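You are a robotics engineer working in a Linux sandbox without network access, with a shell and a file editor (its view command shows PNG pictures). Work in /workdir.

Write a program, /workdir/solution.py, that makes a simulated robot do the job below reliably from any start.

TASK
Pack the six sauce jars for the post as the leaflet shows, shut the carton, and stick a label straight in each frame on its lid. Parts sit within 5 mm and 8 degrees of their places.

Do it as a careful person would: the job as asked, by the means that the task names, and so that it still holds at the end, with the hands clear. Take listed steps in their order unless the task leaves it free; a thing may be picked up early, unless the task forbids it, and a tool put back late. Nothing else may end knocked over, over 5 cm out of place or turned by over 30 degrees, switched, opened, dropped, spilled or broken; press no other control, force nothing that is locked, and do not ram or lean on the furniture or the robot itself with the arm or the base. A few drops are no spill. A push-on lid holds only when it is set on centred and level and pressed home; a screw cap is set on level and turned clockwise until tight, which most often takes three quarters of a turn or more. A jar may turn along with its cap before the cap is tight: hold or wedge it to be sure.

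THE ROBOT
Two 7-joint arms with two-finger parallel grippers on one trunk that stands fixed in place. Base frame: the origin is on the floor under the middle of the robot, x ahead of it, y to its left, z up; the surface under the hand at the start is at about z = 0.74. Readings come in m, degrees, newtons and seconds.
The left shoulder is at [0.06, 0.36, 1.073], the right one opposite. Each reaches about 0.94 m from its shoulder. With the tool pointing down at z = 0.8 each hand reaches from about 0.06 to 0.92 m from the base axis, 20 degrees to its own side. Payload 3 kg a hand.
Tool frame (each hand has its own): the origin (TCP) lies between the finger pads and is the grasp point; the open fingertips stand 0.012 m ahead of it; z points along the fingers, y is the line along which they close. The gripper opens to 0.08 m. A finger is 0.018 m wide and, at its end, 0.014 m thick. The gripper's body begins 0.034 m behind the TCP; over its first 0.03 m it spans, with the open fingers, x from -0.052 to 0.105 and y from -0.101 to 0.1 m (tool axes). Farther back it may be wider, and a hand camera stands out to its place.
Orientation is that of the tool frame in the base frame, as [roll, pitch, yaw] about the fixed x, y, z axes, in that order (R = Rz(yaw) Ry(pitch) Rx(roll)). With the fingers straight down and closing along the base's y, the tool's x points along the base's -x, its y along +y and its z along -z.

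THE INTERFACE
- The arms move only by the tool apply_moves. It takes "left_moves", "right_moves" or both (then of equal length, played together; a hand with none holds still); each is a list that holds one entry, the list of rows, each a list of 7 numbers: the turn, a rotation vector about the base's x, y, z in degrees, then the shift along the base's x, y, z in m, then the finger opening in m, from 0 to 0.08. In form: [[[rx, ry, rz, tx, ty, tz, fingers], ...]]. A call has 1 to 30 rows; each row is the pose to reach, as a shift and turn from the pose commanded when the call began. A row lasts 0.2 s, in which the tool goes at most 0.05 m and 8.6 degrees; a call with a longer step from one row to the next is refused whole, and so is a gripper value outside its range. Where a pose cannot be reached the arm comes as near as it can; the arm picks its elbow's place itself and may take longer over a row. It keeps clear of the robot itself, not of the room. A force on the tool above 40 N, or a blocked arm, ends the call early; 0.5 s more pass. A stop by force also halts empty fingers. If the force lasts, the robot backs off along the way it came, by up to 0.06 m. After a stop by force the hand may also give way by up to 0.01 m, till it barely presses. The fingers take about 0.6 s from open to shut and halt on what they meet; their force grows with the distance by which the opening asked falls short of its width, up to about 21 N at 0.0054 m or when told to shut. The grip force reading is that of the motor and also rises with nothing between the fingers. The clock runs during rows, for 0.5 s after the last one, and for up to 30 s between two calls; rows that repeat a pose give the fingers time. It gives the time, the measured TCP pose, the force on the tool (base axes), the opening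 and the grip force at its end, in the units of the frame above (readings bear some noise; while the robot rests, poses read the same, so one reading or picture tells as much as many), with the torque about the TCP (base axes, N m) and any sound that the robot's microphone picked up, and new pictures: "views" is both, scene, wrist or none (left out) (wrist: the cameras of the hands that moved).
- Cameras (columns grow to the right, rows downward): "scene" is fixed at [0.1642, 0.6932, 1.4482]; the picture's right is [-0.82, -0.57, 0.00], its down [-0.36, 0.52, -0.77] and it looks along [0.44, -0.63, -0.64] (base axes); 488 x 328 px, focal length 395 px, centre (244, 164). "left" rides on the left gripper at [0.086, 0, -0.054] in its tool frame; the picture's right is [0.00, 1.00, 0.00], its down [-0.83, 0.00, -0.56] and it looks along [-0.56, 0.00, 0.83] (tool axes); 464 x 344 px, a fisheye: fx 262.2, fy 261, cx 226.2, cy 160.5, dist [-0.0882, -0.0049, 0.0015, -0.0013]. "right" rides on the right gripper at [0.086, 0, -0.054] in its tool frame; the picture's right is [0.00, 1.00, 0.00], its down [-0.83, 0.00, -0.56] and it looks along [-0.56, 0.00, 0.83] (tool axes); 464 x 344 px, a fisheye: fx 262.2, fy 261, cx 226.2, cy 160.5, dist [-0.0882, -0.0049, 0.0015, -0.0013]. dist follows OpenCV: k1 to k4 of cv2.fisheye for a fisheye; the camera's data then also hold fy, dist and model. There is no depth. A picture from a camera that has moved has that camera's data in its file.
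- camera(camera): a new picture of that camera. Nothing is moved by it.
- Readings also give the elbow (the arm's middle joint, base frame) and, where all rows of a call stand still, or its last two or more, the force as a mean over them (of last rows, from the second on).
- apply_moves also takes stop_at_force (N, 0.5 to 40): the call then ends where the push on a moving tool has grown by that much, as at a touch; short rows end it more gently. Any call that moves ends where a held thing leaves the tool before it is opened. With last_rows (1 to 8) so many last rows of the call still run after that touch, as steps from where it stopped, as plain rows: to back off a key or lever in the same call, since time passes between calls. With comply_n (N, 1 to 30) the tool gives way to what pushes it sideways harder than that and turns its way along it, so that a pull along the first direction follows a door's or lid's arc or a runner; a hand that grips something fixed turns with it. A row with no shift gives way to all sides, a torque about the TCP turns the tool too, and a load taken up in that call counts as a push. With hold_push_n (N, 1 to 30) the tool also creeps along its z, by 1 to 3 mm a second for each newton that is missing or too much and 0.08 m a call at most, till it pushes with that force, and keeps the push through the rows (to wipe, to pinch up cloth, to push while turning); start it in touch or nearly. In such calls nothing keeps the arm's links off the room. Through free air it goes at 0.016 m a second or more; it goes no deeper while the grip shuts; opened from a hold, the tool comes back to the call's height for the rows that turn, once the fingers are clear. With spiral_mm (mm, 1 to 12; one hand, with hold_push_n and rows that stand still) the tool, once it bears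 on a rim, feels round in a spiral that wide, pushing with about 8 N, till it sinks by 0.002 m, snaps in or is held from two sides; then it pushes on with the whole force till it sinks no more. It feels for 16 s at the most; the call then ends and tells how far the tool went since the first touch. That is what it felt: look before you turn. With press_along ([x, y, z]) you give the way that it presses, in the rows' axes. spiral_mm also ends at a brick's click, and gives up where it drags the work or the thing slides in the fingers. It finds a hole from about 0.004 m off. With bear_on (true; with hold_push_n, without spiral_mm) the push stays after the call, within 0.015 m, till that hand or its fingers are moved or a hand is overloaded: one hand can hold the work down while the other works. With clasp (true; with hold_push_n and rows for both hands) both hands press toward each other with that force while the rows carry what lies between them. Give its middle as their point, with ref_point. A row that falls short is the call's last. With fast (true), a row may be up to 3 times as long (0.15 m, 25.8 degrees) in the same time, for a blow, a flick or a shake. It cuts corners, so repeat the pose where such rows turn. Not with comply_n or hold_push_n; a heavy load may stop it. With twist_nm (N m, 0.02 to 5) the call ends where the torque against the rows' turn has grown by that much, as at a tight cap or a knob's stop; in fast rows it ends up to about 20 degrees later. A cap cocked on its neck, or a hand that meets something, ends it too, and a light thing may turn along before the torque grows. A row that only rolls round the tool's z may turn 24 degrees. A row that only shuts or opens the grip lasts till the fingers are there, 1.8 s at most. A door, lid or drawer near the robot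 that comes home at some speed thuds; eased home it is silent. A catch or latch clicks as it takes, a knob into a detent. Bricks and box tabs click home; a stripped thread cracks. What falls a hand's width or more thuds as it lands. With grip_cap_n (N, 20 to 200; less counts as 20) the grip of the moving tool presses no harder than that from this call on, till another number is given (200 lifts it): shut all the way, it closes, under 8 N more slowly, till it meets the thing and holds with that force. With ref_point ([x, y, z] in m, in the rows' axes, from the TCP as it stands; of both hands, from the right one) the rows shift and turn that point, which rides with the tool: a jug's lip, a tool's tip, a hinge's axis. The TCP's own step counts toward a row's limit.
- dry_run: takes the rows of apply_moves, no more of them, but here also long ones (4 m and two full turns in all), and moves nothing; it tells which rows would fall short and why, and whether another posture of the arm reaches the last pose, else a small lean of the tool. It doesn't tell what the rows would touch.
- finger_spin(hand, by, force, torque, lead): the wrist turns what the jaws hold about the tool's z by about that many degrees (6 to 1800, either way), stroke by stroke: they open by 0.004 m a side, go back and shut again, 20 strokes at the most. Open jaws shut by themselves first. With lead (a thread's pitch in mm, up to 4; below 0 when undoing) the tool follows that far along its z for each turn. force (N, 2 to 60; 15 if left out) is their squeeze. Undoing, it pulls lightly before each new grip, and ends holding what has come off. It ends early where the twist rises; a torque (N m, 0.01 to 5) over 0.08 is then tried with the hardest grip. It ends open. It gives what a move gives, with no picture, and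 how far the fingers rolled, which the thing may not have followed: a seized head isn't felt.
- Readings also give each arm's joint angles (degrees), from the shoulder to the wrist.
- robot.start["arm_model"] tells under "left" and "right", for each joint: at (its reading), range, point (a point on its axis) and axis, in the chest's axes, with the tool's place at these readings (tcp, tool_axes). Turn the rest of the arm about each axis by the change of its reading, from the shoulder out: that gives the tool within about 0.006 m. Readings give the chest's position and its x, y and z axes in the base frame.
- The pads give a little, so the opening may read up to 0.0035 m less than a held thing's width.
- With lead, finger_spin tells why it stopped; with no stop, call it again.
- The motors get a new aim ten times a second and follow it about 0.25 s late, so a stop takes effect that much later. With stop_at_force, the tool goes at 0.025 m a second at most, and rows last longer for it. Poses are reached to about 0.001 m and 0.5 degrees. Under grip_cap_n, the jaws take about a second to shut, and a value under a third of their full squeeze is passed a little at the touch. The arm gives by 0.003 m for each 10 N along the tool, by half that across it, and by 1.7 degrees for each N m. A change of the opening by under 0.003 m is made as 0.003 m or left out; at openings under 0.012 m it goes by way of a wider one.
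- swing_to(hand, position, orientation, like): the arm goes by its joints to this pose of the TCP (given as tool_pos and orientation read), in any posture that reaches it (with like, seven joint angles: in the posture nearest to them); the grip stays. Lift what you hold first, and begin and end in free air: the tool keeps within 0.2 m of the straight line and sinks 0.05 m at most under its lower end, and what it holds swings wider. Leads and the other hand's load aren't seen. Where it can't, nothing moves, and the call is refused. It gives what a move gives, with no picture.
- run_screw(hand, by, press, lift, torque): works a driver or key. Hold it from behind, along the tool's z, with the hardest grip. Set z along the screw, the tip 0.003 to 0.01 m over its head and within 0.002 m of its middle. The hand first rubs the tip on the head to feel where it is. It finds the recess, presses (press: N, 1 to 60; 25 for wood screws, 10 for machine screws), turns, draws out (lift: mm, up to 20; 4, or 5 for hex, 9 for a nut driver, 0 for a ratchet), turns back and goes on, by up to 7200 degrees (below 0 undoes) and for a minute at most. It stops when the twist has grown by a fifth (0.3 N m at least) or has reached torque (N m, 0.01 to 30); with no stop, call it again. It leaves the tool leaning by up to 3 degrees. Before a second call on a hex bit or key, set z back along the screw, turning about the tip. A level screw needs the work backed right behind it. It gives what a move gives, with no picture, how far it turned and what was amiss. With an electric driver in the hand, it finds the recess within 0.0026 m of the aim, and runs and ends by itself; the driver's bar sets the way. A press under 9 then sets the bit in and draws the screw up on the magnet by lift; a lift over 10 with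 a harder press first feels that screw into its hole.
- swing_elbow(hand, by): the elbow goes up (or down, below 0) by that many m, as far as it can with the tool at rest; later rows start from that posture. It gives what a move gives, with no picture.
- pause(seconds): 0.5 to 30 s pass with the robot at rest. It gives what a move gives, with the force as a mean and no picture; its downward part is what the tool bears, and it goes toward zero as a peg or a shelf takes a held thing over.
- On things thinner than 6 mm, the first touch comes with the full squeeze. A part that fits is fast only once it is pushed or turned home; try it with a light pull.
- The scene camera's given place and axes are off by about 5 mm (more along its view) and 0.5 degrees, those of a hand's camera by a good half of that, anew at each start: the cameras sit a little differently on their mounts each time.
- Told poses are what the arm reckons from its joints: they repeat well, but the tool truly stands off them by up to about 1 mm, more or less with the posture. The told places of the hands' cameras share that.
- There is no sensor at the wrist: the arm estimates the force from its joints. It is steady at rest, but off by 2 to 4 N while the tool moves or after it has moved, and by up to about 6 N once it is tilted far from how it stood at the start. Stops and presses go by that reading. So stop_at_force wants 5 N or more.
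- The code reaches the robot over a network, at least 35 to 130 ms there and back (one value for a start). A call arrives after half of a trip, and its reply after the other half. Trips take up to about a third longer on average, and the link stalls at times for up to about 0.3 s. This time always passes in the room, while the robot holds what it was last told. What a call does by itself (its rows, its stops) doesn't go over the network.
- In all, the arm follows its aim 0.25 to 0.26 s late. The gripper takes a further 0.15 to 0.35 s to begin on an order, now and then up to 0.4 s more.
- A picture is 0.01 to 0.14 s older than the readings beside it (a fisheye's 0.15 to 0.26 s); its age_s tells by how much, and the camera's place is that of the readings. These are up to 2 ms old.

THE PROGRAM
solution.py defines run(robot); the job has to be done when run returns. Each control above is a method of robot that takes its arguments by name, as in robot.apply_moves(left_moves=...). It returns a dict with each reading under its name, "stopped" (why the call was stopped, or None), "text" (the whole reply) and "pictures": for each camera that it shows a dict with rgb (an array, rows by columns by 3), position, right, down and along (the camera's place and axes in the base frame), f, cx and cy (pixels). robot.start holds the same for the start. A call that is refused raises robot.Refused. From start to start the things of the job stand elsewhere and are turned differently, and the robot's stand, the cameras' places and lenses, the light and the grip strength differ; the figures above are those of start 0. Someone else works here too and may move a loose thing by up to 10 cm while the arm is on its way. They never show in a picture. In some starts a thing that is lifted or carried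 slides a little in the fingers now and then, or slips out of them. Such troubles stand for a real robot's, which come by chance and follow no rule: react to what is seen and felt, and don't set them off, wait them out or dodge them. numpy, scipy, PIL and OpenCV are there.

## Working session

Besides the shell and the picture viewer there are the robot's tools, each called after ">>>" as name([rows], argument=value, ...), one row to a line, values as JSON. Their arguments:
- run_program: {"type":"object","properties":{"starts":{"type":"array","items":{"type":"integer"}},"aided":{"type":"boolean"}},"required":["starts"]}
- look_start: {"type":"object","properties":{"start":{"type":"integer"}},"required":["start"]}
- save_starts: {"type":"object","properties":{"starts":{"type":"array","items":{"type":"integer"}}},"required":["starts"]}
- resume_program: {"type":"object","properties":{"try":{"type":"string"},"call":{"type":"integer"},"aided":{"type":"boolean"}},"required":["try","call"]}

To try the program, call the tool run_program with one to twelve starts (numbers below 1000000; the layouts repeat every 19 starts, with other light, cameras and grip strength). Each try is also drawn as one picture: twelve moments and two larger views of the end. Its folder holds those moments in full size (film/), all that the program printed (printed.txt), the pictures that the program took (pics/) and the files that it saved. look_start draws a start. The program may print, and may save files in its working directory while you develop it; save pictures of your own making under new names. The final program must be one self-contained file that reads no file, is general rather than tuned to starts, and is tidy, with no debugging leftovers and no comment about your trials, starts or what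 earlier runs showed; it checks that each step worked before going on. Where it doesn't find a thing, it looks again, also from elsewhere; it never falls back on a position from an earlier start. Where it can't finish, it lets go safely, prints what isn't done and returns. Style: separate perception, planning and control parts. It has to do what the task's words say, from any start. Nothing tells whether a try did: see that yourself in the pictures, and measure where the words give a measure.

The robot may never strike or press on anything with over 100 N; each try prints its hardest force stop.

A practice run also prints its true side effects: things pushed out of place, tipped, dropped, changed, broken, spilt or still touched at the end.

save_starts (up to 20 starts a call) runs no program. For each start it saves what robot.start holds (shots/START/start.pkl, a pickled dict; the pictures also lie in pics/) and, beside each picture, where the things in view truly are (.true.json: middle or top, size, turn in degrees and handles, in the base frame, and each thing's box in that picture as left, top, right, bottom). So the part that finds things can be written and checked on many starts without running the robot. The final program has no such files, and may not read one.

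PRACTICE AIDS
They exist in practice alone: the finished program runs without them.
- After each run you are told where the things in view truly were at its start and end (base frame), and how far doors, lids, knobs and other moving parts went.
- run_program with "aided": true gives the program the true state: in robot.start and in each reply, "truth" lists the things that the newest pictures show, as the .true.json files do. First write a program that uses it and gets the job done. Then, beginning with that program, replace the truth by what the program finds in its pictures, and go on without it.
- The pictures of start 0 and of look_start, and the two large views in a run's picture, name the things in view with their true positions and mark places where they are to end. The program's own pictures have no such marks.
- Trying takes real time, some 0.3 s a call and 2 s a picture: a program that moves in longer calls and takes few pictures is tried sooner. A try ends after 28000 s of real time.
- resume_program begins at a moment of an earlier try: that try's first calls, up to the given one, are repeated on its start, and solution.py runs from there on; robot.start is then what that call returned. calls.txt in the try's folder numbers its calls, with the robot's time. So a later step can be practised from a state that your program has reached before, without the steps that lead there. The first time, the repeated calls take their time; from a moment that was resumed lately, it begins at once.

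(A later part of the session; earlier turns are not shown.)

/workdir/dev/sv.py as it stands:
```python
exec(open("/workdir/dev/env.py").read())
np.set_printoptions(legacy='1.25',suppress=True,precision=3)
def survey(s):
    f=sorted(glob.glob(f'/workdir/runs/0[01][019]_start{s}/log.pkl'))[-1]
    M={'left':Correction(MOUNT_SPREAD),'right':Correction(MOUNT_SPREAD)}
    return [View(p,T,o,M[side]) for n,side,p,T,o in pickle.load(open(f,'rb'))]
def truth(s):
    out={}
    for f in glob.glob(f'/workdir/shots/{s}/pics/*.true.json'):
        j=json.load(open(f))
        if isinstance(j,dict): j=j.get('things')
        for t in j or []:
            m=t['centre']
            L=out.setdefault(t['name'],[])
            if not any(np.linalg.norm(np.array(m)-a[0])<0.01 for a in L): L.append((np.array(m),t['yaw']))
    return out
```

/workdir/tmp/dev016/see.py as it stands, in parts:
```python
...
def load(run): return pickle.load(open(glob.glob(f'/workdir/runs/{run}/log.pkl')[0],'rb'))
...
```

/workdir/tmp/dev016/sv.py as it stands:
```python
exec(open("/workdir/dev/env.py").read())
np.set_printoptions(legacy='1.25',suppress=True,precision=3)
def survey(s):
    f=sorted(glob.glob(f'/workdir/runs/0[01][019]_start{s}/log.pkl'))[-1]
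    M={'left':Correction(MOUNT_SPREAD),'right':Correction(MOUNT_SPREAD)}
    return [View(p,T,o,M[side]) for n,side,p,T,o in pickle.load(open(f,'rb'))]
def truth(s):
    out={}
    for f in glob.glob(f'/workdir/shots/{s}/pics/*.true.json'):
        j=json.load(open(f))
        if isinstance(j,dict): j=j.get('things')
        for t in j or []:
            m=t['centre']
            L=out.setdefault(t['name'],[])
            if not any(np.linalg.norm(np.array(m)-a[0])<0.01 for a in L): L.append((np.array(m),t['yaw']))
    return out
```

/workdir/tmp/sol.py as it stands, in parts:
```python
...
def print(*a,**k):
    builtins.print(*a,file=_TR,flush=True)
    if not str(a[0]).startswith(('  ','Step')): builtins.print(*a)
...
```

View /workdir/tmp/b.png

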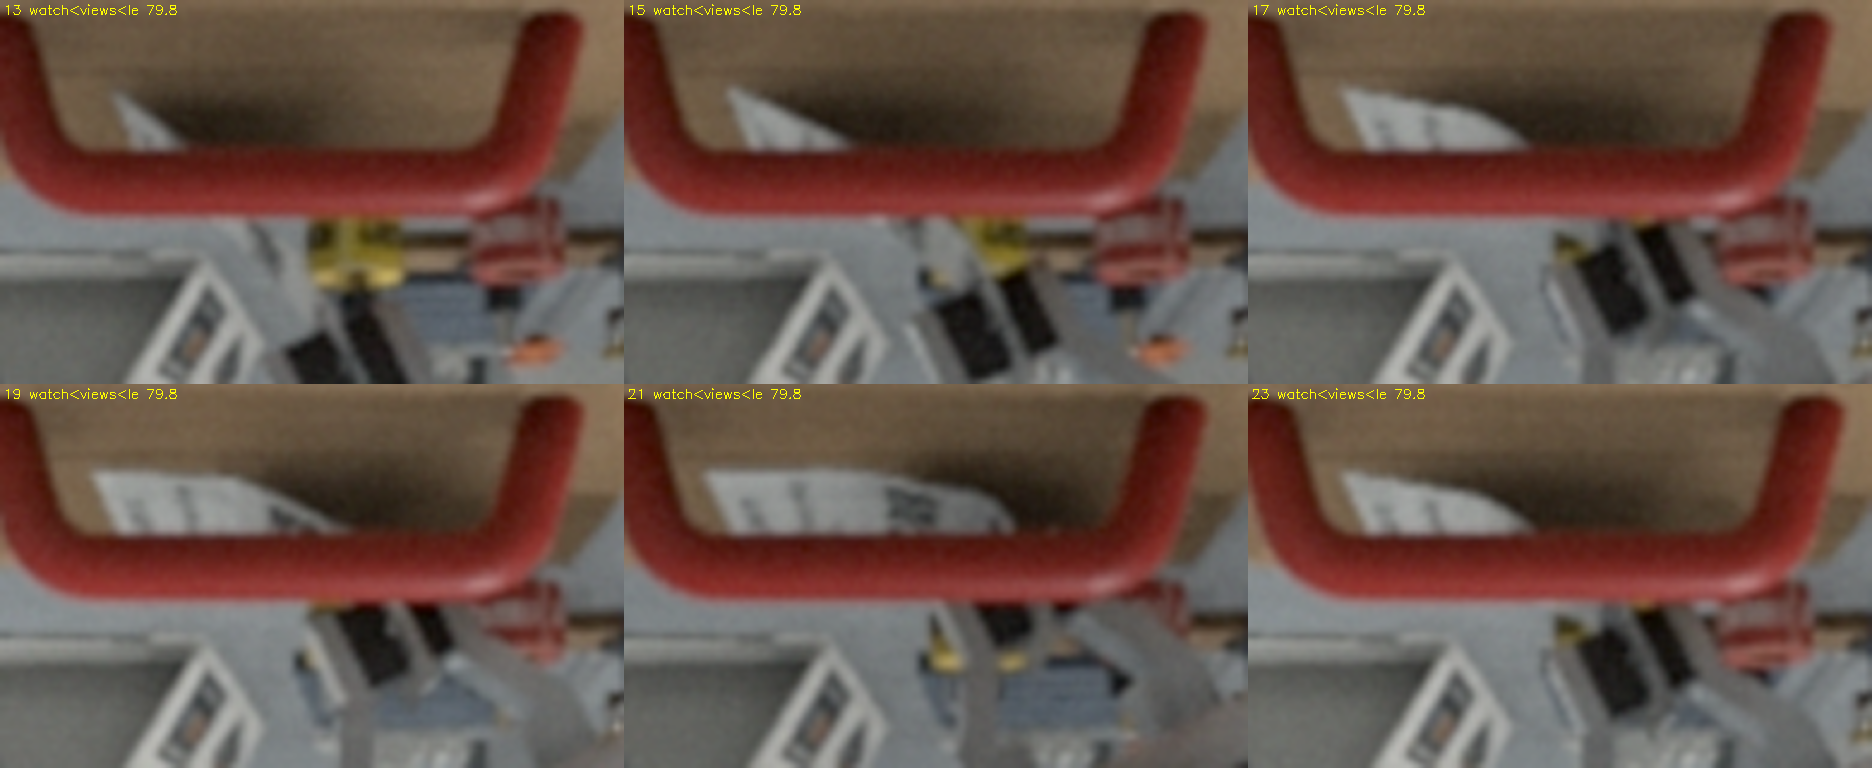

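View /workdir/tmp/a.png

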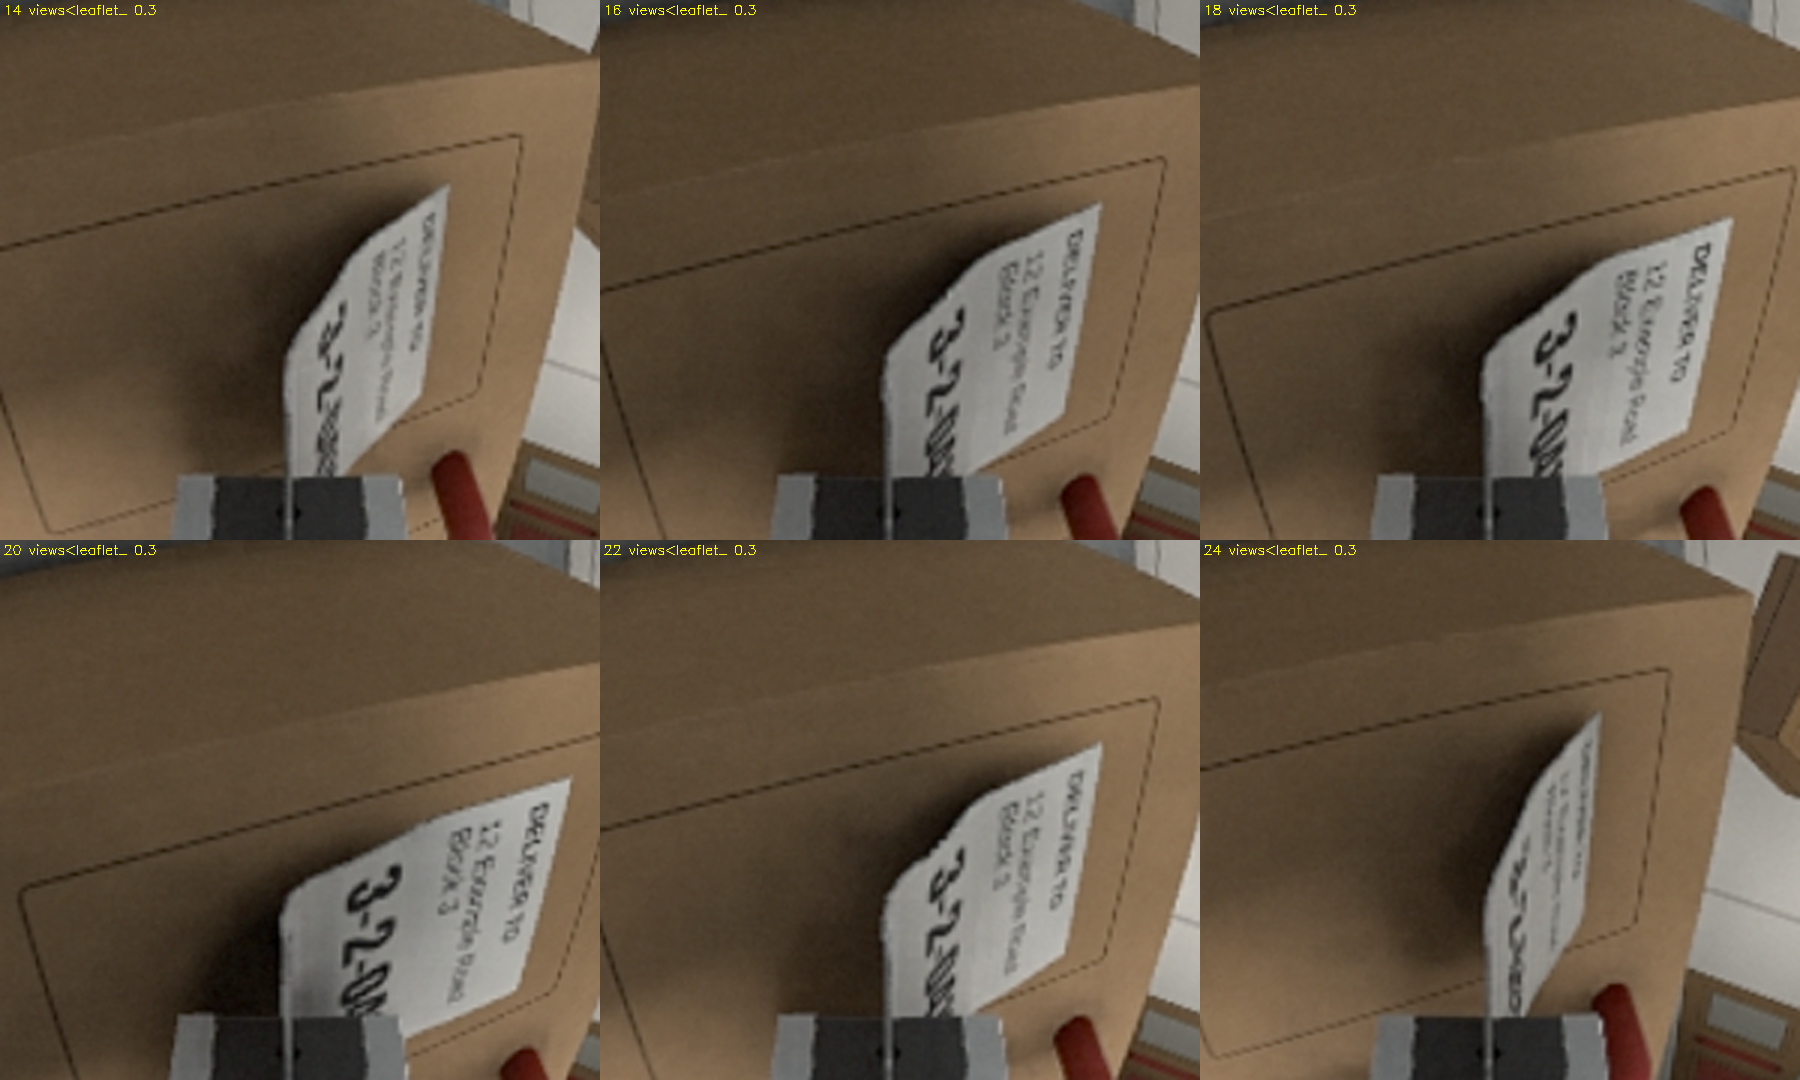

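```bash
cd /workdir; for r in 021_start22 021_start23 021_start25 021_start35 019_start1 019_start13 019_start2 019_start8 018_start13 018_start16 018_start2 018_start8; do echo $r; grep -E "fit_pair (address|fragile)|slide (address|fragile)" runs/$r/trace.txt | sed -E 's/.*(sup [^ ]*) .*(TRUE.*)/\1 \2/' | paste - - ; done; cat dev/t13.py; grep -n "def label_shape" -A22 dev/p2_things.py; grep -n "def fit_held" -A32 dev/p2b_bench.py
```

```text
021_start22
    fit_pair address label -> True sup 0.98/45 [663.2 112.6 899.3 | -90.3 0.5 -93.3] moved [0.6 0.2 0.0 | 0.0 0.0 0.2]	    slide address label [-0.7 0.0 0.2 | -0.0 0.2 0.0]
    fit_pair fragile label -> True sup 0.88/41 [657.9 2.8 899.5 | -90.2 -0.3 -93.4] moved [1.0 0.0 0.0 | -0.0 0.0 -0.5]	    slide fragile label [-0.7 0.0 0.0 | 0.0 -0.5 0.0]
021_start23
    fit_pair address label -> True sup 1.00/40 [609.6 60.6 906.3 | -90.0 1.3 -89.0] moved [1.0 -7.2 0.0 | -0.0 -0.1 1.4]	    slide address label [-1.9 0.0 -7.2 | 0.0 1.4 -0.1]
    fit_pair fragile label -> True sup 0.95/39 [607.5 -48.6 899.8 | -89.9 0.2 -86.8] moved [0.9 -0.6 0.0 | -0.0 0.0 0.4]	    slide fragile label [-1.1 0.0 -0.6 | 0.0 0.4 0.0]
021_start25
    fit_pair address label -> True sup 0.95/41 [631.4 20.5 898.4 | -89.8 0.0 -110.0] moved [0.4 0.4 -0.0 | -0.0 -0.0 -0.1]	    slide address label [-0.4 -0.0 0.4 | 0.0 -0.1 -0.0]
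    fit_pair fragile label -> True sup 0.97/37 [594.1 -82.1 903.9 | -90.2 0.7 -109.7] moved [-0.1 -4.8 0.1 | -0.1 -0.2 0.8]	    slide fragile label [-0.4 0.1 -4.8 | 0.1 0.8 -0.2]
021_start35
    fit_pair address label -> True sup 0.89/45 [620.3 150.6 899.4 | -90.1 0.1 -94.1] moved [0.2 -0.0 -0.0 | 0.0 -0.1 0.2]	    slide address label [-0.3 -0.0 -0.0 | -0.0 0.2 -0.1]
    fit_pair fragile label -> True sup 0.93/44 [607.8 40.8 900.2 | -90.1 -1.1 -92.5] moved [1.2 -1.2 0.0 | 0.0 0.0 -1.1]	    slide fragile label [-0.6 0.0 -1.2 | -0.0 -1.1 0.0]
019_start1
    fit_pair address label -> True sup 0.95/40 [707.8 272.2 866.0 | -65.0 2.3 -85.8] moved [0.5 2.0 -0.0 | -0.0 -0.1 2.6]	    slide address label [-2.1 -0.0 2.0 | 0.0 2.6 -0.1]
    fit_pair fragile label -> True sup 0.90/41 [702.9 161.4 866.0 | -64.8 0.7 -85.8] moved [0.3 2.1 -0.1 | 0.0 -0.1 0.7]	    slide fragile label [-0.8 -0.1 2.1 | -0.0 0.7 -0.1]
019_start13
    fit_pair address label -> True sup 0.88/40 [603.5 389.3 866.2 | -64.9 1.4 -64.3] moved [0.9 1.6 -0.0 | -0.1 -0.1 1.5]	    slide address label [-1.9 0.0 1.7 | 0.1 1.5 -0.1]
    fit_pair fragile label -> True sup 0.85/41 [690.2 308.9 866.7 | -65.0 1.2 -60.3] moved [1.6 0.6 0.0 | -0.0 -0.0 1.8]	    slide fragile label [-2.5 0.0 1.4 | 0.0 1.8 -0.0]
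019_start2
    fit_pair address label -> True sup 0.78/36 [685.1 411.9 867.8 | -64.9 2.3 -90.6] moved [-1.5 -0.3 -0.1 | -0.1 -0.1 2.5]	    slide address label [-0.1 -0.0 -0.3 | 0.1 2.5 -0.1]
    fit_pair fragile label -> True sup 0.74/42 [647.1 291.0 860.5 | -64.9 -1.4 -107.3] moved [5.5 7.3 -0.0 | -0.0 -0.1 -1.4]	    slide fragile label [-2.4 -0.0 8.3 | -0.0 -1.4 -0.1]
019_start8
    fit_pair address label -> True sup 0.83/36 [714.6 390.5 868.3 | -65.0 0.3 -98.6] moved [-0.8 -0.9 -0.0 | -0.0 -0.1 0.3]	    slide address label [0.6 -0.0 -0.9 | 0.0 0.3 -0.1]
    fit_pair fragile label -> True sup 0.90/39 [733.8 296.3 859.6 | -64.6 5.2 -104.6] moved [-0.1 8.4 0.0 | -0.0 -0.1 5.7]	    slide fragile label [-3.5 0.0 8.6 | -0.0 5.7 -0.1]
018_start13
    fit_pair address label -> True sup 0.89/38 [651.9 104.7 894.6 | -64.9 2.3 -92.9] moved [-1.5 -2.9 -0.0 | -0.1 -0.1 2.4]	    slide address label [-0.0 0.0 -2.9 | 0.1 2.4 -0.1]
    fit_pair fragile label -> False sup 0.50/40 [636.0 -5.0 891.6 | -65.1 0.1 -91.8] moved [0.0 0.0 0.0 | 0.0 0.0 0.0]	    slide fragile label [-0.0 -0.0 0.0 | -0.0 0.0 -0.0]
018_start16
018_start2
    fit_pair address label -> True sup 0.95/39 [739.5 145.9 889.5 | -65.1 0.3 -92.8] moved [-0.1 1.8 -0.1 | -0.0 -0.1 0.4]	    slide address label [-0.1 -0.0 1.8 | 0.0 0.4 -0.1]
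    fit_pair fragile label -> True sup 0.90/39 [735.5 37.7 889.2 | -65.3 0.9 -92.6] moved [-0.4 2.7 -0.1 | -0.1 -0.0 0.8]	    slide fragile label [-0.1 -0.0 2.7 | 0.1 0.8 -0.0]
018_start8
    fit_pair address label -> True sup 0.95/40 [759.7 162.8 889.2 | -65.4 1.1 -89.8] moved [-1.1 2.2 -0.1 | -0.1 -0.1 1.5]	    slide address label [0.2 -0.0 2.3 | 0.1 1.5 -0.1]
    fit_pair fragile label -> True sup 0.97/38 [757.5 51.8 894.0 | -65.2 1.4 -90.0] moved [0.2 -2.9 0.1 | 0.0 -0.0 1.5]	    slide fragile label [-1.2 0.0 -2.8 | -0.0 1.5 -0.0]
# zoom on hanging labels: nominal outline (yellow) and own camera's view
import sys
runs=sys.argv[1:]; sys.argv=['x']
exec(open('dev/see.py').read())
ims=[];own=[]
for run in runs:
    L=load(run)
    for i,(nm,side,p,T,o,m,ths,tr) in enumerate(L):
        held=[k for k,th in enumerate(ths) if len(th)>2 and th[2] and 'label' in th[0]]
        if not held or not nm.startswith('views'): continue
        part=things_at(L,i)[held[0]]
        for v,out,sz in ((view_at(L,i+1),ims,45),(view_at(L,i),own,45)):
            c=v.project(apply(part.pose,[0,0.012,0]) if out is ims else apply(part.pose,[0,0.04,0])); x0,y0=int(c[0])-sz,int(c[1])-sz; sc=5
            im=L[i+(out is ims)][2]['rgb'][y0:y0+2*sz,x0:x0+2*sz,::-1]
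            im=(np.clip(im/255*1.3,0,1)**0.8*255).astype(np.uint8); im=cv2.resize(im,None,fx=sc,fy=sc,interpolation=cv2.INTER_CUBIC)
            for q in [(-25,40,0),(25,40,0),(-25,-40,0),(25,-40,0),(-25,33,0),(25,33,0)]:
                u=(v.project(apply(part.pose,np.array(q)*MM))-(x0,y0)+0.5)*sc
                cv2.circle(im,tuple(int(a) for a in u),2,(0,255,255) if abs(q[1])==40 else (255,0,255),-1)
            cv2.putText(im,f'{run[4:]} {i}',(3,14),0,0.45,(0,255,255),1); out.append(im)
cv2.imwrite('tmp/a.png',np.vstack([np.hstack(ims),np.hstack(own)]))
135:def label_shape(name, hue):
136-    shape = Shape(name, 180, held_tint="light|dark|red")
137-    shape.rectangle(25, 40, 0, "light" if hue == "white" else "red", (10, 16))
138-    shape.box((-25, 25), (-40, 40), (-0.2, 0))
139-    shape.patch(hue, 1.0, 0, border(20, 35))
140-    shape.patch(hue, -0.8, 0, border(31, 46))
141-    return shape
142-
143-
144-def feeder_shape():
145-    """The dark block on which the labels wait; the origin is midway between them."""
146-    shape = Shape("label feeder", 360)
147-    for label, offset in FEEDER_SPOTS:
148-        shape.include(label, offset)
149-    shape.box((-76, 76), (-13, 50), (0, 85))
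150-    shape.patch("red", 0.7, 86, border(20, 35) + (40, 0))
151-    shape.patch("red", -0.5, 86, border(31, 46) + (40, 0))
152-    shape.patch("white", 0.4, 86, border(20, 35) - (40, 0))
153-    shape.patch("white", -0.6, 85, area((-9, 9), (-8, 40)), area((-66, 66), (45, 45)))
154-    return shape
155-
156-
157-def leaflet_shape():
153:    def fit_held(self, thing, base, views, tool, pinch):
154-        """A held thing can only slide and swing between the finger pads, from the pose in which it was pinched."""
155-        x, _, z, _, swing, _ = twist_of(inverse(tool) @ thing.pose @ inverse(pinch))
156-        guesses = [tool @ shift(x + along * MM, 0, z + out * MM) @ turn(Y, np.degrees(swing) + more) @ pinch
157-                   for out, along, more in itertools.product((0, 3, 6, 9), (0, -4, 4), (0, -3, 3, -7, 7, -12, 12))]
158-        return self.fit_pair(thing, base, views, guesses, in_own_axes(PINCHED, pinch))
159-
160-    def fit_seated(self, thing, base, views):
161-        """A thing that was let go at its seat may stand higher there, or be caught by one end."""
162-        half, heights = thing.shape.tops[:, 0].max(), (0, 4, 9, 15, 22, 32)
163-        guesses = [thing.pose @ shift(z=(left + right) / 2 * MM) @ turn(Y, np.degrees((left - right) * MM / 2 / half))
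164-                   for left, right in itertools.product(heights, heights)]
165-        return self.fit_pair(thing, base, views, guesses, spread(2, 2, 1.5, 1.5, 1.5, 1.5))
166-
167-    def review(self, views, place):
168-        """Refine the loose things round a place; returns those that are gone from the pictures."""
169-        missing = []
170-        for thing in self.besides(*self.packed):
171-            if thing.shape in (CARTON, LID, PAD, SLEEVE, JAR) and 0 < np.linalg.norm(thing.place - place) < 0.2:
172-                if not self.confirm(thing, views) and thing.marks_seen > 40 and thing.support < 0.3:
173-                    missing.append(thing)
174-        return missing
```

```bash
cd /workdir; python3 dev/see.py 023_start13 2 0+ 1+
```

```text
(no output)
```

View /workdir/tmp/a.png

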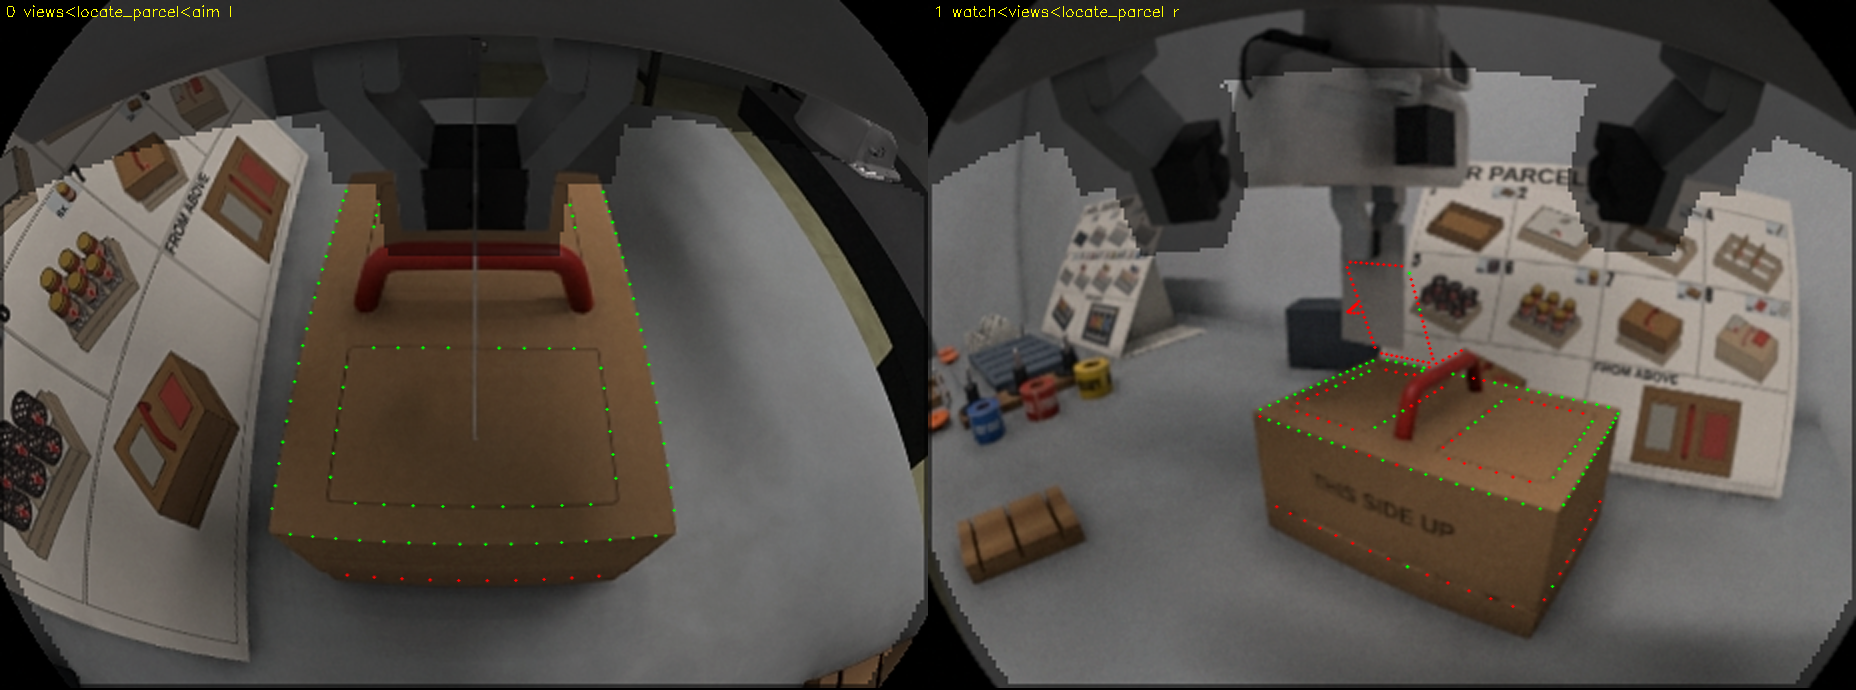

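```bash
cd /workdir; python3 - <<'EOF'
import pickle,numpy as np
L=pickle.load(open('runs/023_start13/log.pkl','rb'))
for i in (0,1,2,4,6,8,10,12,14,16,18,20,22):
    t=[c for c in L[i][7] if 'address' in c['name']]
    print(i,np.round(L[i][3][:3,3]*1000,1),t)
print([c for c in L[0][7] if 'fragile' in c['name']])
EOF
```

```text
0 [629.9 105.  935.4] [{'name': 'address label', 'centre': [0.63, 0.104, 0.906], 'size': [0.05, 0.08, 0.0], 'yaw': -94.0, 'tilt': 90, 'foot_top_z': [0.866, 0.946]}]
1 [444.6 -28.4 972.4] [{'name': 'address label', 'centre': [0.63, 0.104, 0.906], 'size': [0.05, 0.08, 0.0], 'yaw': -94.0, 'tilt': 90, 'foot_top_z': [0.866, 0.946]}]
2 [637.6 105.9 916.6] [{'name': 'address label', 'centre': [0.649, 0.104, 0.889], 'size': [0.05, 0.08, 0.0], 'yaw': -94.0, 'tilt': 67, 'foot_top_z': [0.852, 0.926]}]
4 [637.8 105.9 904.8] [{'name': 'address label', 'centre': [0.649, 0.104, 0.877], 'size': [0.05, 0.08, 0.0], 'yaw': -94.0, 'tilt': 67, 'foot_top_z': [0.841, 0.914]}]
6 [637.8 106.3 900.4] [{'name': 'address label', 'centre': [0.649, 0.104, 0.873], 'size': [0.05, 0.08, 0.0], 'yaw': -94.0, 'tilt': 67, 'foot_top_z': [0.836, 0.91]}]
8 [630.2 106.  896.2] [{'name': 'address label', 'centre': [0.642, 0.104, 0.869], 'size': [0.05, 0.08, 0.0], 'yaw': -94.0, 'tilt': 68, 'foot_top_z': [0.832, 0.906]}]
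10 [622.6 106.5 890.3] [{'name': 'address label', 'centre': [0.639, 0.104, 0.865], 'size': [0.05, 0.08, 0.0], 'yaw': -94.0, 'tilt': 59, 'foot_top_z': [0.831, 0.9]}]
12 [616.7 107.3 883.3] [{'name': 'address label', 'centre': [0.637, 0.105, 0.862], 'size': [0.05, 0.08, 0.0], 'yaw': -94.0, 'tilt': 50, 'foot_top_z': [0.831, 0.893]}]
14 [611.8 107.  875.6] [{'name': 'address label', 'centre': [0.635, 0.105, 0.858], 'size': [0.05, 0.08, 0.0], 'yaw': -94.0, 'tilt': 41, 'foot_top_z': [0.831, 0.885]}]
16 [608.9 108.2 866.1] [{'name': 'address label', 'centre': [0.634, 0.105, 0.853], 'size': [0.05, 0.08, 0.0], 'yaw': -94.0, 'tilt': 32, 'foot_top_z': [0.831, 0.876]}]
18 [607.3 107.5 860. ] [{'name': 'address label', 'centre': [0.634, 0.105, 0.85], 'size': [0.05, 0.08, 0.0], 'yaw': -94.0, 'tilt': 26, 'foot_top_z': [0.831, 0.87]}]
20 [607.2 107.6 852.1] [{'name': 'address label', 'centre': [0.635, 0.105, 0.846], 'size': [0.05, 0.08, 0.0], 'yaw': -94.0, 'tilt': 13, 'foot_top_z': [0.831, 0.862]}]
22 [608.9 107.7 865.9] [{'name': 'address label', 'centre': [0.634, 0.105, 0.853], 'size': [0.05, 0.08, 0.0], 'yaw': -94.0, 'tilt': 32, 'foot_top_z': [0.831, 0.876]}]
[{'name': 'fragile label', 'centre': [0.893, 0.276, 0.825], 'size': [0.05, 0.08, 0.0], 'yaw': -68.0, 'tilt': 0, 'foot_top_z': [0.825, 0.826]}]
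```

```bash
cd /workdir; cat dev/p2b_bench.py; sed -n '/^def fit(/,$p' dev/p1_view.py
```

```text
# ---------------------------------------------------------------------------
# Perception 3: what stands where
# ---------------------------------------------------------------------------

class Setback(Exception):
    """A step went wrong in a way that another try may mend."""


class Unfinished(Exception):
    """The job cannot be finished."""


SURE = 0.55             # share of a thing's marks that must lie on edges for it to count as seen
SURE_IN_HAND = 0.4      # less will do for a thing that the fingers feel
FEW_MARKS = 12
WIDE_FIT = (12, 8, 5, 3, 2, 1.5, 1.5)
PINCHED, ASKEW = spread(3, 0.4, 3, 0.3, 3, 0.4), spread(30, 30, 8, 10, 10, 20)
PERCHES = BENCH + np.array([47, 66, 84]) * MM       # heights at which a falling thing may be caught by others
FOOTPRINTS = {LID: (110, 80), CARTON: (110, 80), SLEEVE: (25, 25), JAR: (25, 25), LONG: (92, 12), SHORT: (61, 12)}


def is_seen(thing):
    return thing.support >= (SURE_IN_HAND if thing.held else SURE) and thing.marks_seen >= FEW_MARKS


def facing_away(pose):
    """Of a pose and its half turn, the one whose y axis points away from the robot or to its right."""
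    return pose if abs(wrap(yaw_of(pose) + 110)) < 90 else pose @ turn(Z, 180)


def hand_as_thing(tool, opening):
    """A hand that blocks the other camera's sight."""
    shape = Shape("hand", 360)
    shape.boxes = hand_blocks(opening) + [(np.array([80, 0, -70]) * MM, np.array([30, 20, 32]) * MM)]
    return Thing(shape, tool)


class Bench:
    """The things in their last seen poses. A packed thing keeps its pose in the parcel's frame."""

    CENSUS = (LID, 1), (CARTON, 1), (PAD, 1), (RACK, 1), (FEEDER, 1), (LEAFLET, 1), (SLEEVE, 6), (JAR, 6)

    def __init__(self):
        self.things, self.packed = [], {}
        self.parcel = None      # the carton, and its lid once it is shut
        self.spots = []         # where parts stood, and may stand again

    def one(self, shape):
        return next(thing for thing in self.things if thing.shape is shape)

    def loose(self, shape):
        return [thing for thing in self.things if thing.shape is shape and thing not in self.packed]

    def besides(self, *excluded):
        return [thing for thing in self.things if thing not in excluded]

    def mark_packed(self, thing):
        if thing.shape is LID:
            self.things, self.packed, self.parcel = self.besides(self.parcel, *self.packed), {}, thing
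        else:
            self.packed[thing] = inverse(self.parcel.pose) @ thing.pose

    def _accept(self, thing, before):
        """Keep a newly fitted pose if the pictures bear it out; returns whether they do."""
        if not is_seen(thing):
            thing.pose = before
        elif thing in self.packed:
            self.mark_packed(thing)
        for part, offset in self.packed.items():
            part.pose = self.parcel.pose @ offset
        return is_seen(thing)

    def note_fall(self, thing, source):
        """Guess where a thing that slipped came to rest: back at its source, or on the bench below it."""
        near = flat_distance(thing.pose, source) < 0.03
        thing.pose = source if near else upright(*thing.place[:2], BENCH, yaw_of(thing.pose))

    def taken(self, place, seeker=None):
        """Whether a place lies within a thing that is already known."""
        for thing in self.besides(seeker, *(self.packed if seeker is self.parcel else ())):
            local = apply(inverse(thing.pose), place)
            if (np.abs(local[:2]) < np.array(FOOTPRINTS.get(thing.shape, 0)) * MM).all():
                if local[2] < thing.shape.tops[:, 2].max() - 10 * MM:
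                    return True
        return False

    def _best_matches(self, survey, shape, pattern, z, count, seeker=None, freedom=ON_BENCH):
        """Things of a shape where a pattern of hues fits best, ranked by hues and edges together."""
        found = [(score, pose) for score, pose in survey.candidates(pattern, z, count + 30)
                 if not self.taken(pose[:3, 3], seeker)][:count + 2]
        ranked = []
        for score, pose in found:
            guesses = [Thing(shape, pose @ guess) for guess in pattern.guesses]
            for thing in guesses:
                fit([thing], survey.views, in_own_axes(freedom, thing.pose), self.besides(seeker))
            best = max(guesses, key=lambda thing: thing.support)
            ranked.append((score + 0.5 * best.support, best))
        return [thing for _, thing in sorted(ranked, key=lambda pair: -pair[0])[:count]]

    def take_stock(self, views):
        """Find everything in pictures of the whole bench; returns the things that remain doubtful."""
        self.things = []
        survey = Survey(views, *BENCH_AREA)
        for shape, count in self.CENSUS:
            if shape is LEAFLET:
                self.things.append(Thing(shape, survey.candidates(shape, BENCH, 1, np.arange(-150.0, -29, 3))[0][1]))
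            else:
                self.things += self._best_matches(survey, shape, shape, BENCH, count)
            if shape is PAD:
                fit(self.things, views, mounts=list({view.mount: None for view in views}))
                survey = Survey(views, *BENCH_AREA)
        doubtful = [thing for thing in self.things if thing.shape is not LEAFLET and not is_seen(thing)]
        self.parcel = self.one(CARTON)
        for thing in self.parcel, self.one(LID):
            thing.pose = facing_away(thing.pose)
        self.spots = [thing.pose for thing in self.things if thing.shape in (PAD, SLEEVE, JAR)]
        for holder, slots in (RACK, RACK_SLOTS), (FEEDER, FEEDER_SPOTS):
            self.things += [Thing(shape, self.one(holder).pose @ shift(*np.array(offset) * MM))
                            for shape, offset in slots]
        return doubtful

    def confirm(self, thing, views):
        """Refine a thing's pose; if the pictures do not bear it out, leave it as it was."""
        before = thing.pose
        guesses = [shift(x * MM, y * MM) @ before for x, y in itertools.product((0, -4, 4, -8, 8), repeat=2)]
        fit_from(guesses, [thing], views, in_own_axes(ON_BENCH, before), self.things)
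        return self._accept(thing, before)

    def search(self, thing, views, radius, perched=False):
        """Look for a thing, upright or fallen, within a radius of its last place; its front stays on the same side."""
        shape, before, middle = thing.shape, thing.pose, thing.place[:2]
        survey = Survey(views, np.maximum(middle - radius, BENCH_AREA[0]), np.minimum(middle + radius, BENCH_AREA[1]))
        levels, freedom = (PERCHES, ASKEW) if perched else ([thing.level], ON_BENCH)
        matches = [match for pattern in (shape, shape.fallen) if pattern for z in levels
                   for match in self._best_matches(survey, shape, pattern, z, 1, thing, freedom)
                   if is_seen(match) and not self.taken(match.place, thing)]
        if not matches:
            return False
        match = max(matches, key=lambda match: match.support)
        flipped = shape.period == 180 and match.pose[:3, 0] @ before[:3, 0] < 0
        thing.pose, thing.support, thing.marks_seen = match.pose @ turn(Z, 180 * flipped), match.support, match.marks_seen
        return self._accept(thing, before)

    def fit_pair(self, thing, base, views, guesses, freedom):
        """Fit a thing together with what it goes into; returns whether the thing is seen."""
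        before = thing.pose, base.pose
        fit_from(guesses, [thing, base], views, [freedom, spread(3, 3, 0, 0, 0, 2)], self.things)
        self._accept(base, before[1])
        return self._accept(thing, before[0])

    def fit_held(self, thing, base, views, tool, pinch):
        """A held thing can only slide and swing between the finger pads, from the pose in which it was pinched."""
        x, _, z, _, swing, _ = twist_of(inverse(tool) @ thing.pose @ inverse(pinch))
        guesses = [tool @ shift(x + along * MM, 0, z + out * MM) @ turn(Y, np.degrees(swing) + more) @ pinch
                   for out, along, more in itertools.product((0, 3, 6, 9), (0, -4, 4), (0, -3, 3, -7, 7, -12, 12))]
        return self.fit_pair(thing, base, views, guesses, in_own_axes(PINCHED, pinch))

    def fit_seated(self, thing, base, views):
        """A thing that was let go at its seat may stand higher there, or be caught by one end."""
        half, heights = thing.shape.tops[:, 0].max(), (0, 4, 9, 15, 22, 32)
        guesses = [thing.pose @ shift(z=(left + right) / 2 * MM) @ turn(Y, np.degrees((left - right) * MM / 2 / half))
                   for left, right in itertools.product(heights, heights)]
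        return self.fit_pair(thing, base, views, guesses, spread(2, 2, 1.5, 1.5, 1.5, 1.5))

    def review(self, views, place):
        """Refine the loose things round a place; returns those that are gone from the pictures."""
        missing = []
        for thing in self.besides(*self.packed):
            if thing.shape in (CARTON, LID, PAD, SLEEVE, JAR) and 0 < np.linalg.norm(thing.place - place) < 0.2:
                if not self.confirm(thing, views) and thing.marks_seen > 40 and thing.support < 0.3:
                    missing.append(thing)
        return missing
def fit(things, views, freedom=ON_BENCH, others=(), reaches=(6, 4, 3, 2, 1.5, 1.5), mounts=()):
    """Move the things (and the given camera mounts) until their edges match the pictures."""
    corrections = [*mounts, *(view.stance for view in views)]
    bodies = [*things, *corrections]
    homes = [thing.pose for thing in things] + [np.eye(4)] * len(corrections)
    spreads = np.array(np.broadcast_to(freedom, (len(things), 6)))
    spreads[[thing.shape.period == 0 for thing in things], 5] = 1e-6
    spreads = np.concatenate([spreads.ravel(), *(correction.freedom for correction in corrections)])
    for reach in reaches:
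        strayed = np.concatenate([twist_of(inverse(home) @ body.pose) for home, body in zip(homes, bodies)])
        matrix, pull = np.diag(spreads ** -2.0), -strayed / spreads ** 2
        agreed, seen = np.zeros((2, len(things)))
        for view, (index, thing) in itertools.product(views, enumerate(things)):
            offset, weight, by_thing, by_camera = edge_equations(thing, view, [*things, *others], reach)
            agreed[index] += ((weight > 0.2) & (np.abs(offset) < 1.0)).sum()
            seen[index] += len(offset)
            rows = np.zeros((len(offset), len(bodies), 6))
            rows[:, index] = by_thing
            rows[:, [body in (view.mount, view.stance) for body in bodies]] = by_camera[:, None]
            rows = rows.reshape(len(offset), len(spreads))
            weight = weight / (1 + (offset / (0.45 * reach)) ** 2) / EDGE_NOISE ** 2
            matrix += rows.T @ (rows * weight[:, None])
            pull += rows.T @ (offset * weight)
        for body, step in zip(bodies, np.linalg.solve(matrix, pull).reshape(-1, 6)):
            body.pose = nudged(body.pose, step)
    for thing, good, count in zip(things, agreed, seen):
        thing.support, thing.marks_seen = good / max(count, 1), int(count)


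def evidence(thing, pose, views):
    """How many of a thing's marks would lie near edges if it had this pose."""
    trial, total = copy.copy(thing), 0.0
    trial.pose = pose
    for view in views:
        _, pixels, normals, tints = trial.outline(view)
        if len(pixels):
            offset, weight = find_edges(view, pixels, normals, tints, 4)
            total += (weight * np.exp(-(offset / 3) ** 2)).sum()
    return total


def fit_from(guesses, things, views, freedom, others):
    """Fit things, the first one from the best of several guesses at its pose. The first guess is favoured."""
    thing, homes = things[0], [body.pose for body in things[1:]]

    def attempt(guess, bonus=0):
        for body, pose in zip(things, [guess, *homes]):
            body.pose = pose
        fit(things, views, freedom, others)
        return (thing.marks_seen * (thing.support - 0.3) + bonus,
                [(body.pose, body.support, body.marks_seen) for body in things])

    results = [attempt(guesses[0], 5)]
    if thing.support < 0.88 and thing.marks_seen:
        least = 0.7 * evidence(thing, thing.pose, views)
        ranked = sorted(((evidence(thing, guess, views), guess) for guess in guesses[1:]), key=lambda pair: -pair[0])
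        results += [attempt(guess) for score, guess in ranked[:3] if score > least]
    for body, outcome in zip(things, max(results, key=lambda result: result[0])[1]):
        body.pose, body.support, body.marks_seen = outcome


class Survey:
    """Searches a part of the bench for things, by where their hues lie in all the given views."""

    CELL = 3 * MM
    UNSEEN = 0.2        # likeness given to cells that no view shows

    def __init__(self, views, low, high):
        self.views, self.low, self.maps = views, np.array(low, float), {}
        self.grid = np.stack(np.meshgrid(*(np.arange(a, b, self.CELL) for a, b in zip(low, high)),
                                         indexing="ij"), axis=-1)

    def level(self, hue, z):
        """The mean likeness to a hue at a height; near views count most."""
        if (hue, round(z, 4)) not in self.maps:
            points = np.dstack([self.grid, np.full(self.grid.shape[:2], z)])
            weights = np.full(self.grid.shape[:2], 0.1)
            total = weights * self.UNSEEN
            for view in self.views:
                pixels = view.project(points).astype(np.float32)
                weight = view.shows(pixels) / ((points - view.eye) ** 2).sum(axis=-1)
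                total += weight * cv2.remap(view.likeness(hue), pixels, None, cv2.INTER_LINEAR)
                weights += weight
            self.maps[hue, round(z, 4)] = np.float32(total / weights)
        return self.maps[hue, round(z, 4)]

    def scores(self, shape, z, yaw):
        total = 0.0
        for hue, weight, height, points in shape.patches:
            cells = np.rint(points @ turn(Z, yaw)[:2, :2].T / self.CELL).astype(int)
            half = np.abs(cells).max()
            kernel = np.zeros((2 * half + 1, 2 * half + 1), np.float32)
            np.add.at(kernel, tuple((cells + half).T), weight / len(cells))
            total = total + cv2.filter2D(self.level(hue, z + height), -1, kernel, borderType=cv2.BORDER_REPLICATE)
        return total

    def candidates(self, shape, z, count, yaws=None):
        """The likeliest poses, best first, each with its score."""
        yaws = np.arange(0.0, max(shape.period, 1.0), 5.0) if yaws is None else yaws
        stack = np.array([self.scores(shape, z, yaw) for yaw in yaws])
        best = stack.max(axis=0)
        peaks = np.argwhere(best == ndimage.maximum_filter(best, size=13))
        peaks = sorted(map(tuple, peaks), key=lambda cell: -best[cell])[:count]
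        return [(best[cell], upright(*self.grid[cell], z, yaws[np.argmax(stack[(slice(None), *cell)])]))
                for cell in peaks]
```

```bash
cd /workdir; sed -n 1,75p dev/p2_things.py; cat dev/t12.py; grep -n "def outline" -B3 -A32 dev/p1_view.py
```

```text
# ---------------------------------------------------------------------------
# Perception 2: the things of this job (x runs along a thing, y away from its front)
# ---------------------------------------------------------------------------

BENCH = 0.74
BENCH_AREA = (0.14, -0.56), (1.06, 0.62)


def carton_shape():
    shape = Shape("carton", 180)
    shape.rectangle(96, 65, 46, "light|brown", (22, 16))
    shape.rectangle(93, 62, 46, "light|brown", (22, 16), sense=-1)
    shape.rectangle(100, 69, 24, "brown", (12, 8))
    shape.rectangle(100, 69, 0, "brown", (12, 8))
    for side in (-1, 1):
        shape.box((-96, 96), (side * 62, side * 65), (0, 46))
        shape.box((side * 93, side * 96), (-65, 65), (0, 46))
        shape.box((-100, 100), (side * 65, side * 69), (0, 24))
        shape.box((side * 96, side * 100), (-69, 69), (0, 24))
    shape.patch("brown", 0.5, 42, border(94, 63))
    shape.patch("brown", 0.5, 12, border(96, 65))
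    shape.patch("brown", -0.5, 46, border(107, 76))
    shape.patch("brown", -0.3, 0, border(109, 78))
    return shape


def pad_shape():
    shape = Shape("foam pad", 180, soft_width=33.3, held_tint="light|dark")
    shape.rectangle(86, 60, 10, "light", (20, 14))
    for y in (-31, 31):
        shape.circle(14, 10, "light", 14, sense=-1, y=y)
    shape.box((-86, 86), (-60, 60), (0, 10))
    shape.patch("white", 0.6, 10, border(79, 53))
    shape.patch("white", -0.6, 10, border(93, 67))
    shape.patch("white", 0.3, 10, round_about(21) + (0, 31), round_about(21) - (0, 31))
    shape.patch("white", -0.3, 8, round_about(6) + (0, 31), round_about(6) - (0, 31))
    return shape


def divider_shape(name, half):
    shape = Shape(name, 180, held_tint="light|dark|brown")
    for side in (-1, 1):
        shape.line((-half, side * 1.5, 34), (half, side * 1.5, 34), -side * Y, "light|brown", int(half / 3.5))
        shape.line((-half, side * 1.5, 0), (half, side * 1.5, 0), Z, "brown", int(half / 7))
        for face in (-1.5, 1.5):
            shape.line((side * half, face, 0), (side * half, face, 34), unit(-side * X - face / 1.5 * Y), "brown", 10)
        for z, inward in ((0, Z), (34, -Z)):
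            shape.line((side * half, -1.5, z), (side * half, 1.5, z), unit(inward - side * X), "brown", 3)
    shape.box((-half, half), (-1.5, 1.5), (0, 34))
    for z in (10, 26):
        shape.patch("brown", 0.5, z, area((4 - half, half - 4), (0, 0)))
    shape.patch("brown", -0.5, 42, area((-half, half), (0, 0)))
    shape.patch("brown", -0.5, 18, *(area((side * (half + 5), side * (half + 11)), (0, 0)) for side in (-1, 1)))
    return shape


def rack_shape():
    """The block in whose slots the dividers stand; it is known by them."""
    shape = Shape("rack", 360)
    for divider, offset in RACK_SLOTS:
        shape.include(divider, offset)
    shape.box((-35, 35), (-60, 60), (0, 17))
    shape.patch("brown", 0.3, 15, area((-28, 28), (-54, 54)))
    shape.patch("brown", 0.4, 26, area((-60, -40), (-42, 0), 42), area((40, 60), (-42, 0), 42))
    shape.patch("brown", 0.4, 26, area((-88, -44), (42, 42)), area((44, 88), (42, 42)))
    shape.patch("brown", -0.6, 26, area((-92, -70), (-42, 0), 21), area((70, 92), (-42, 0), 21),
                area((-104, -100), (36, 48)), area((100, 104), (36, 48)))
    shape.patch("brown", -0.5, 15, area((-80, 80), (72, 72)), area((-60, 60), (-72, -72)))
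    shape.guesses = [turn(Z, half) @ shift(x * MM) for half in (0, 180) for x in (-18, 0, 18)]
    return shape


def on_its_side(radius, height):
    """A shape for the patches of a round thing that lies with its top towards x."""
# offline: statistics of in-hand fits with variants; t12.py variantfile kinds runs...
import sys,time
var=sys.argv[1]; only=sys.argv[2].split(','); runs=sys.argv[3:]; sys.argv=['x']
exec(open('dev/see.py').read())
if var!='-': exec(open(var).read())
SH={s.name:s for s in (CARTON,PAD,RACK,SLEEVE,JAR,LID,FEEDER,LEAFLET,LONG,SHORT,FRAGILE,ADDRESS)}
SURE=0.3
def true_of(tr,thing):
    name={'carton':'jar carton','lid':'carton lid'}.get(thing.shape.name,thing.shape.name)
    mid=apply(thing.pose,[0,0,{'lid':0.051}.get(thing.shape.name,thing.shape.tops[:,2].max()/2)])
    c=[t for t in tr or [] if t['name']==name]
    if not c: return np.zeros(3)*np.nan,0
    t=min(c,key=lambda t:np.linalg.norm(np.array(t['centre'])-mid))
    return (np.array(t['centre'])-mid)@thing.pose[:3,:3]*1000,t['tilt']
R=[]
for run in runs:
    L=load(run); key=None; n=0
    for i,(nm,side,p,T,o,m,ths,tr) in enumerate(L):
        held=[k for k,th in enumerate(ths) if len(th)>2 and th[2]]
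        if not held: key=None
        if nm.startswith('watch') or not held: continue
        b=Bench(); b.things=things_at(L,i); part=b.things[held[0]]
        if not any(w in part.shape.name for w in only): continue
        if key!=held[0]: key=held[0]; pinch=inverse(T)@part.pose; grip=pinch; n=0
        n+=1
        if n>3: continue
        views=[view_at(L,i)]
        if i+1<len(L) and L[i+1][0].startswith('watch'):
            w=view_at(L,i+1); w.stance.freedom=OTHER_ARM_SPREAD; w.in_the_way=[hand_as_thing(T,o)]; views.append(w)
        part.pose=T@grip
        base=min([t for t in b.things if t.shape is SLEEVE],key=lambda t:flat_distance(t.pose,part.pose)) if part.shape is JAR else b.one(CARTON)
        ok=b.fit_held(part,base,views,T,pinch); grip=inverse(T)@part.pose
        e,tilt=true_of(tr,part); tw=twist_of(grip@inverse(pinch))
        R.append((part.support,*e,lean_of(part.pose)-tilt))
        if np.abs(e).max()>1.8 or part.support<0.55 or abs(R[-1][-1])>1.5: print(run,i,part.shape.name[:7],f'{part.support:.2f}/{part.marks_seen}','slide',np.round(tw[:3]*1000,1),np.round(np.degrees(tw[4]),1),'err',np.round(e,1),'tilt %.1f vs %d'%(lean_of(part.pose),tilt))
R=np.array(R); R=R[np.abs(np.nan_to_num(R[:,1:4])).max(axis=1)<20]
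print(len(R),'support pct',np.round(np.percentile(R[:,0],[0,10,50]),2),'mean',np.round(np.nanmean(R[:,1:],axis=0),2),'median abs',np.round(np.nanmedian(np.abs(R[:,1:]),axis=0),2),'rms',np.round(np.sqrt(np.nanmean(R[:,1:]**2,axis=0)),2))
263-        to_local = inverse(self.pose)
264-        return self.look.blocks(apply(to_local, eye), apply(to_local, points), margin)
265-
266:    def outline(self, view, others=()):
267-        """The marks in sight: their places, pixels, picture normals and tints."""
268-        shape, axes = self.look, self.pose[:3, :3]
269-        points, tangents = apply(self.pose, shape.points), shape.tangents @ axes.T
270-        sight = unit(points - view.eye)
271-        across = np.cross(tangents, points - view.eye)
272-        miss = np.maximum(np.linalg.norm(across, axis=1), 1e-9)         # by which each edge passes the eye
273-        broad = (miss > 0.3 * np.linalg.norm(points - view.eye, axis=1)) & (miss > 1.2 * np.abs(shape.radii))
274-        across = unit(across)
275-        facing = (across * (shape.inward @ axes.T)).sum(axis=1)
276-        across *= np.where(shape.radii != 0, np.sign(shape.radii), np.sign(facing))[:, None]
277-        points = points - across * (miss * np.tan(np.arcsin(np.minimum(np.abs(shape.radii) / miss, 0.9))))[:, None]
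278-        pixels = view.project(points)
279-        along = unit(view.project(points + tangents * MM) - pixels)
280-        normals = np.column_stack([-along[:, 1], along[:, 0]])
281-        normals *= np.sign(((view.project(points + across * MM) - pixels) * normals).sum(axis=1))[:, None]
282-        seen = broad & view.shows(pixels) & ((np.abs(facing) > 0.1) | (shape.radii != 0))
283-        seen &= ~self.hides(view.eye, points, -0.3 * MM)
284-        beside = points - 0.4 * MM * across       # these tints do not show against the thing's own faces
285-        seen &= ~np.isin(shape.tints, ("brown", "gold")) | ~self.hides(view.eye, 2 * beside - view.eye, 0)
286-        for other in {*others, *view.in_the_way}:
287-            if other is not self and np.linalg.norm(other.place - self.place) < 0.3:
288-                seen &= ~other.hides(view.eye, points - 2 * MM * sight, 1.0 * MM)
289-        return points[seen], pixels[seen], normals[seen], shape.tints[seen]
290-
291-
292-def edge_profiles(view, pixels, normals, tints, reach):
293-    """How strongly each mark's edge shows at offsets along its normal."""
294-    offsets = np.arange(-reach - 1.0, reach + 1.01, 0.5)
295-    along = np.column_stack([normals[:, 1], -normals[:, 0]])
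296-    spots = (pixels[:, None, None] + offsets[:, None, None] * normals[:, None, None]
297-             + np.array([-1.0, 0.0, 1.0])[:, None] * along[:, None, None])
298-    light = view.sample(view.layer("light"), spots).mean(axis=2)
```

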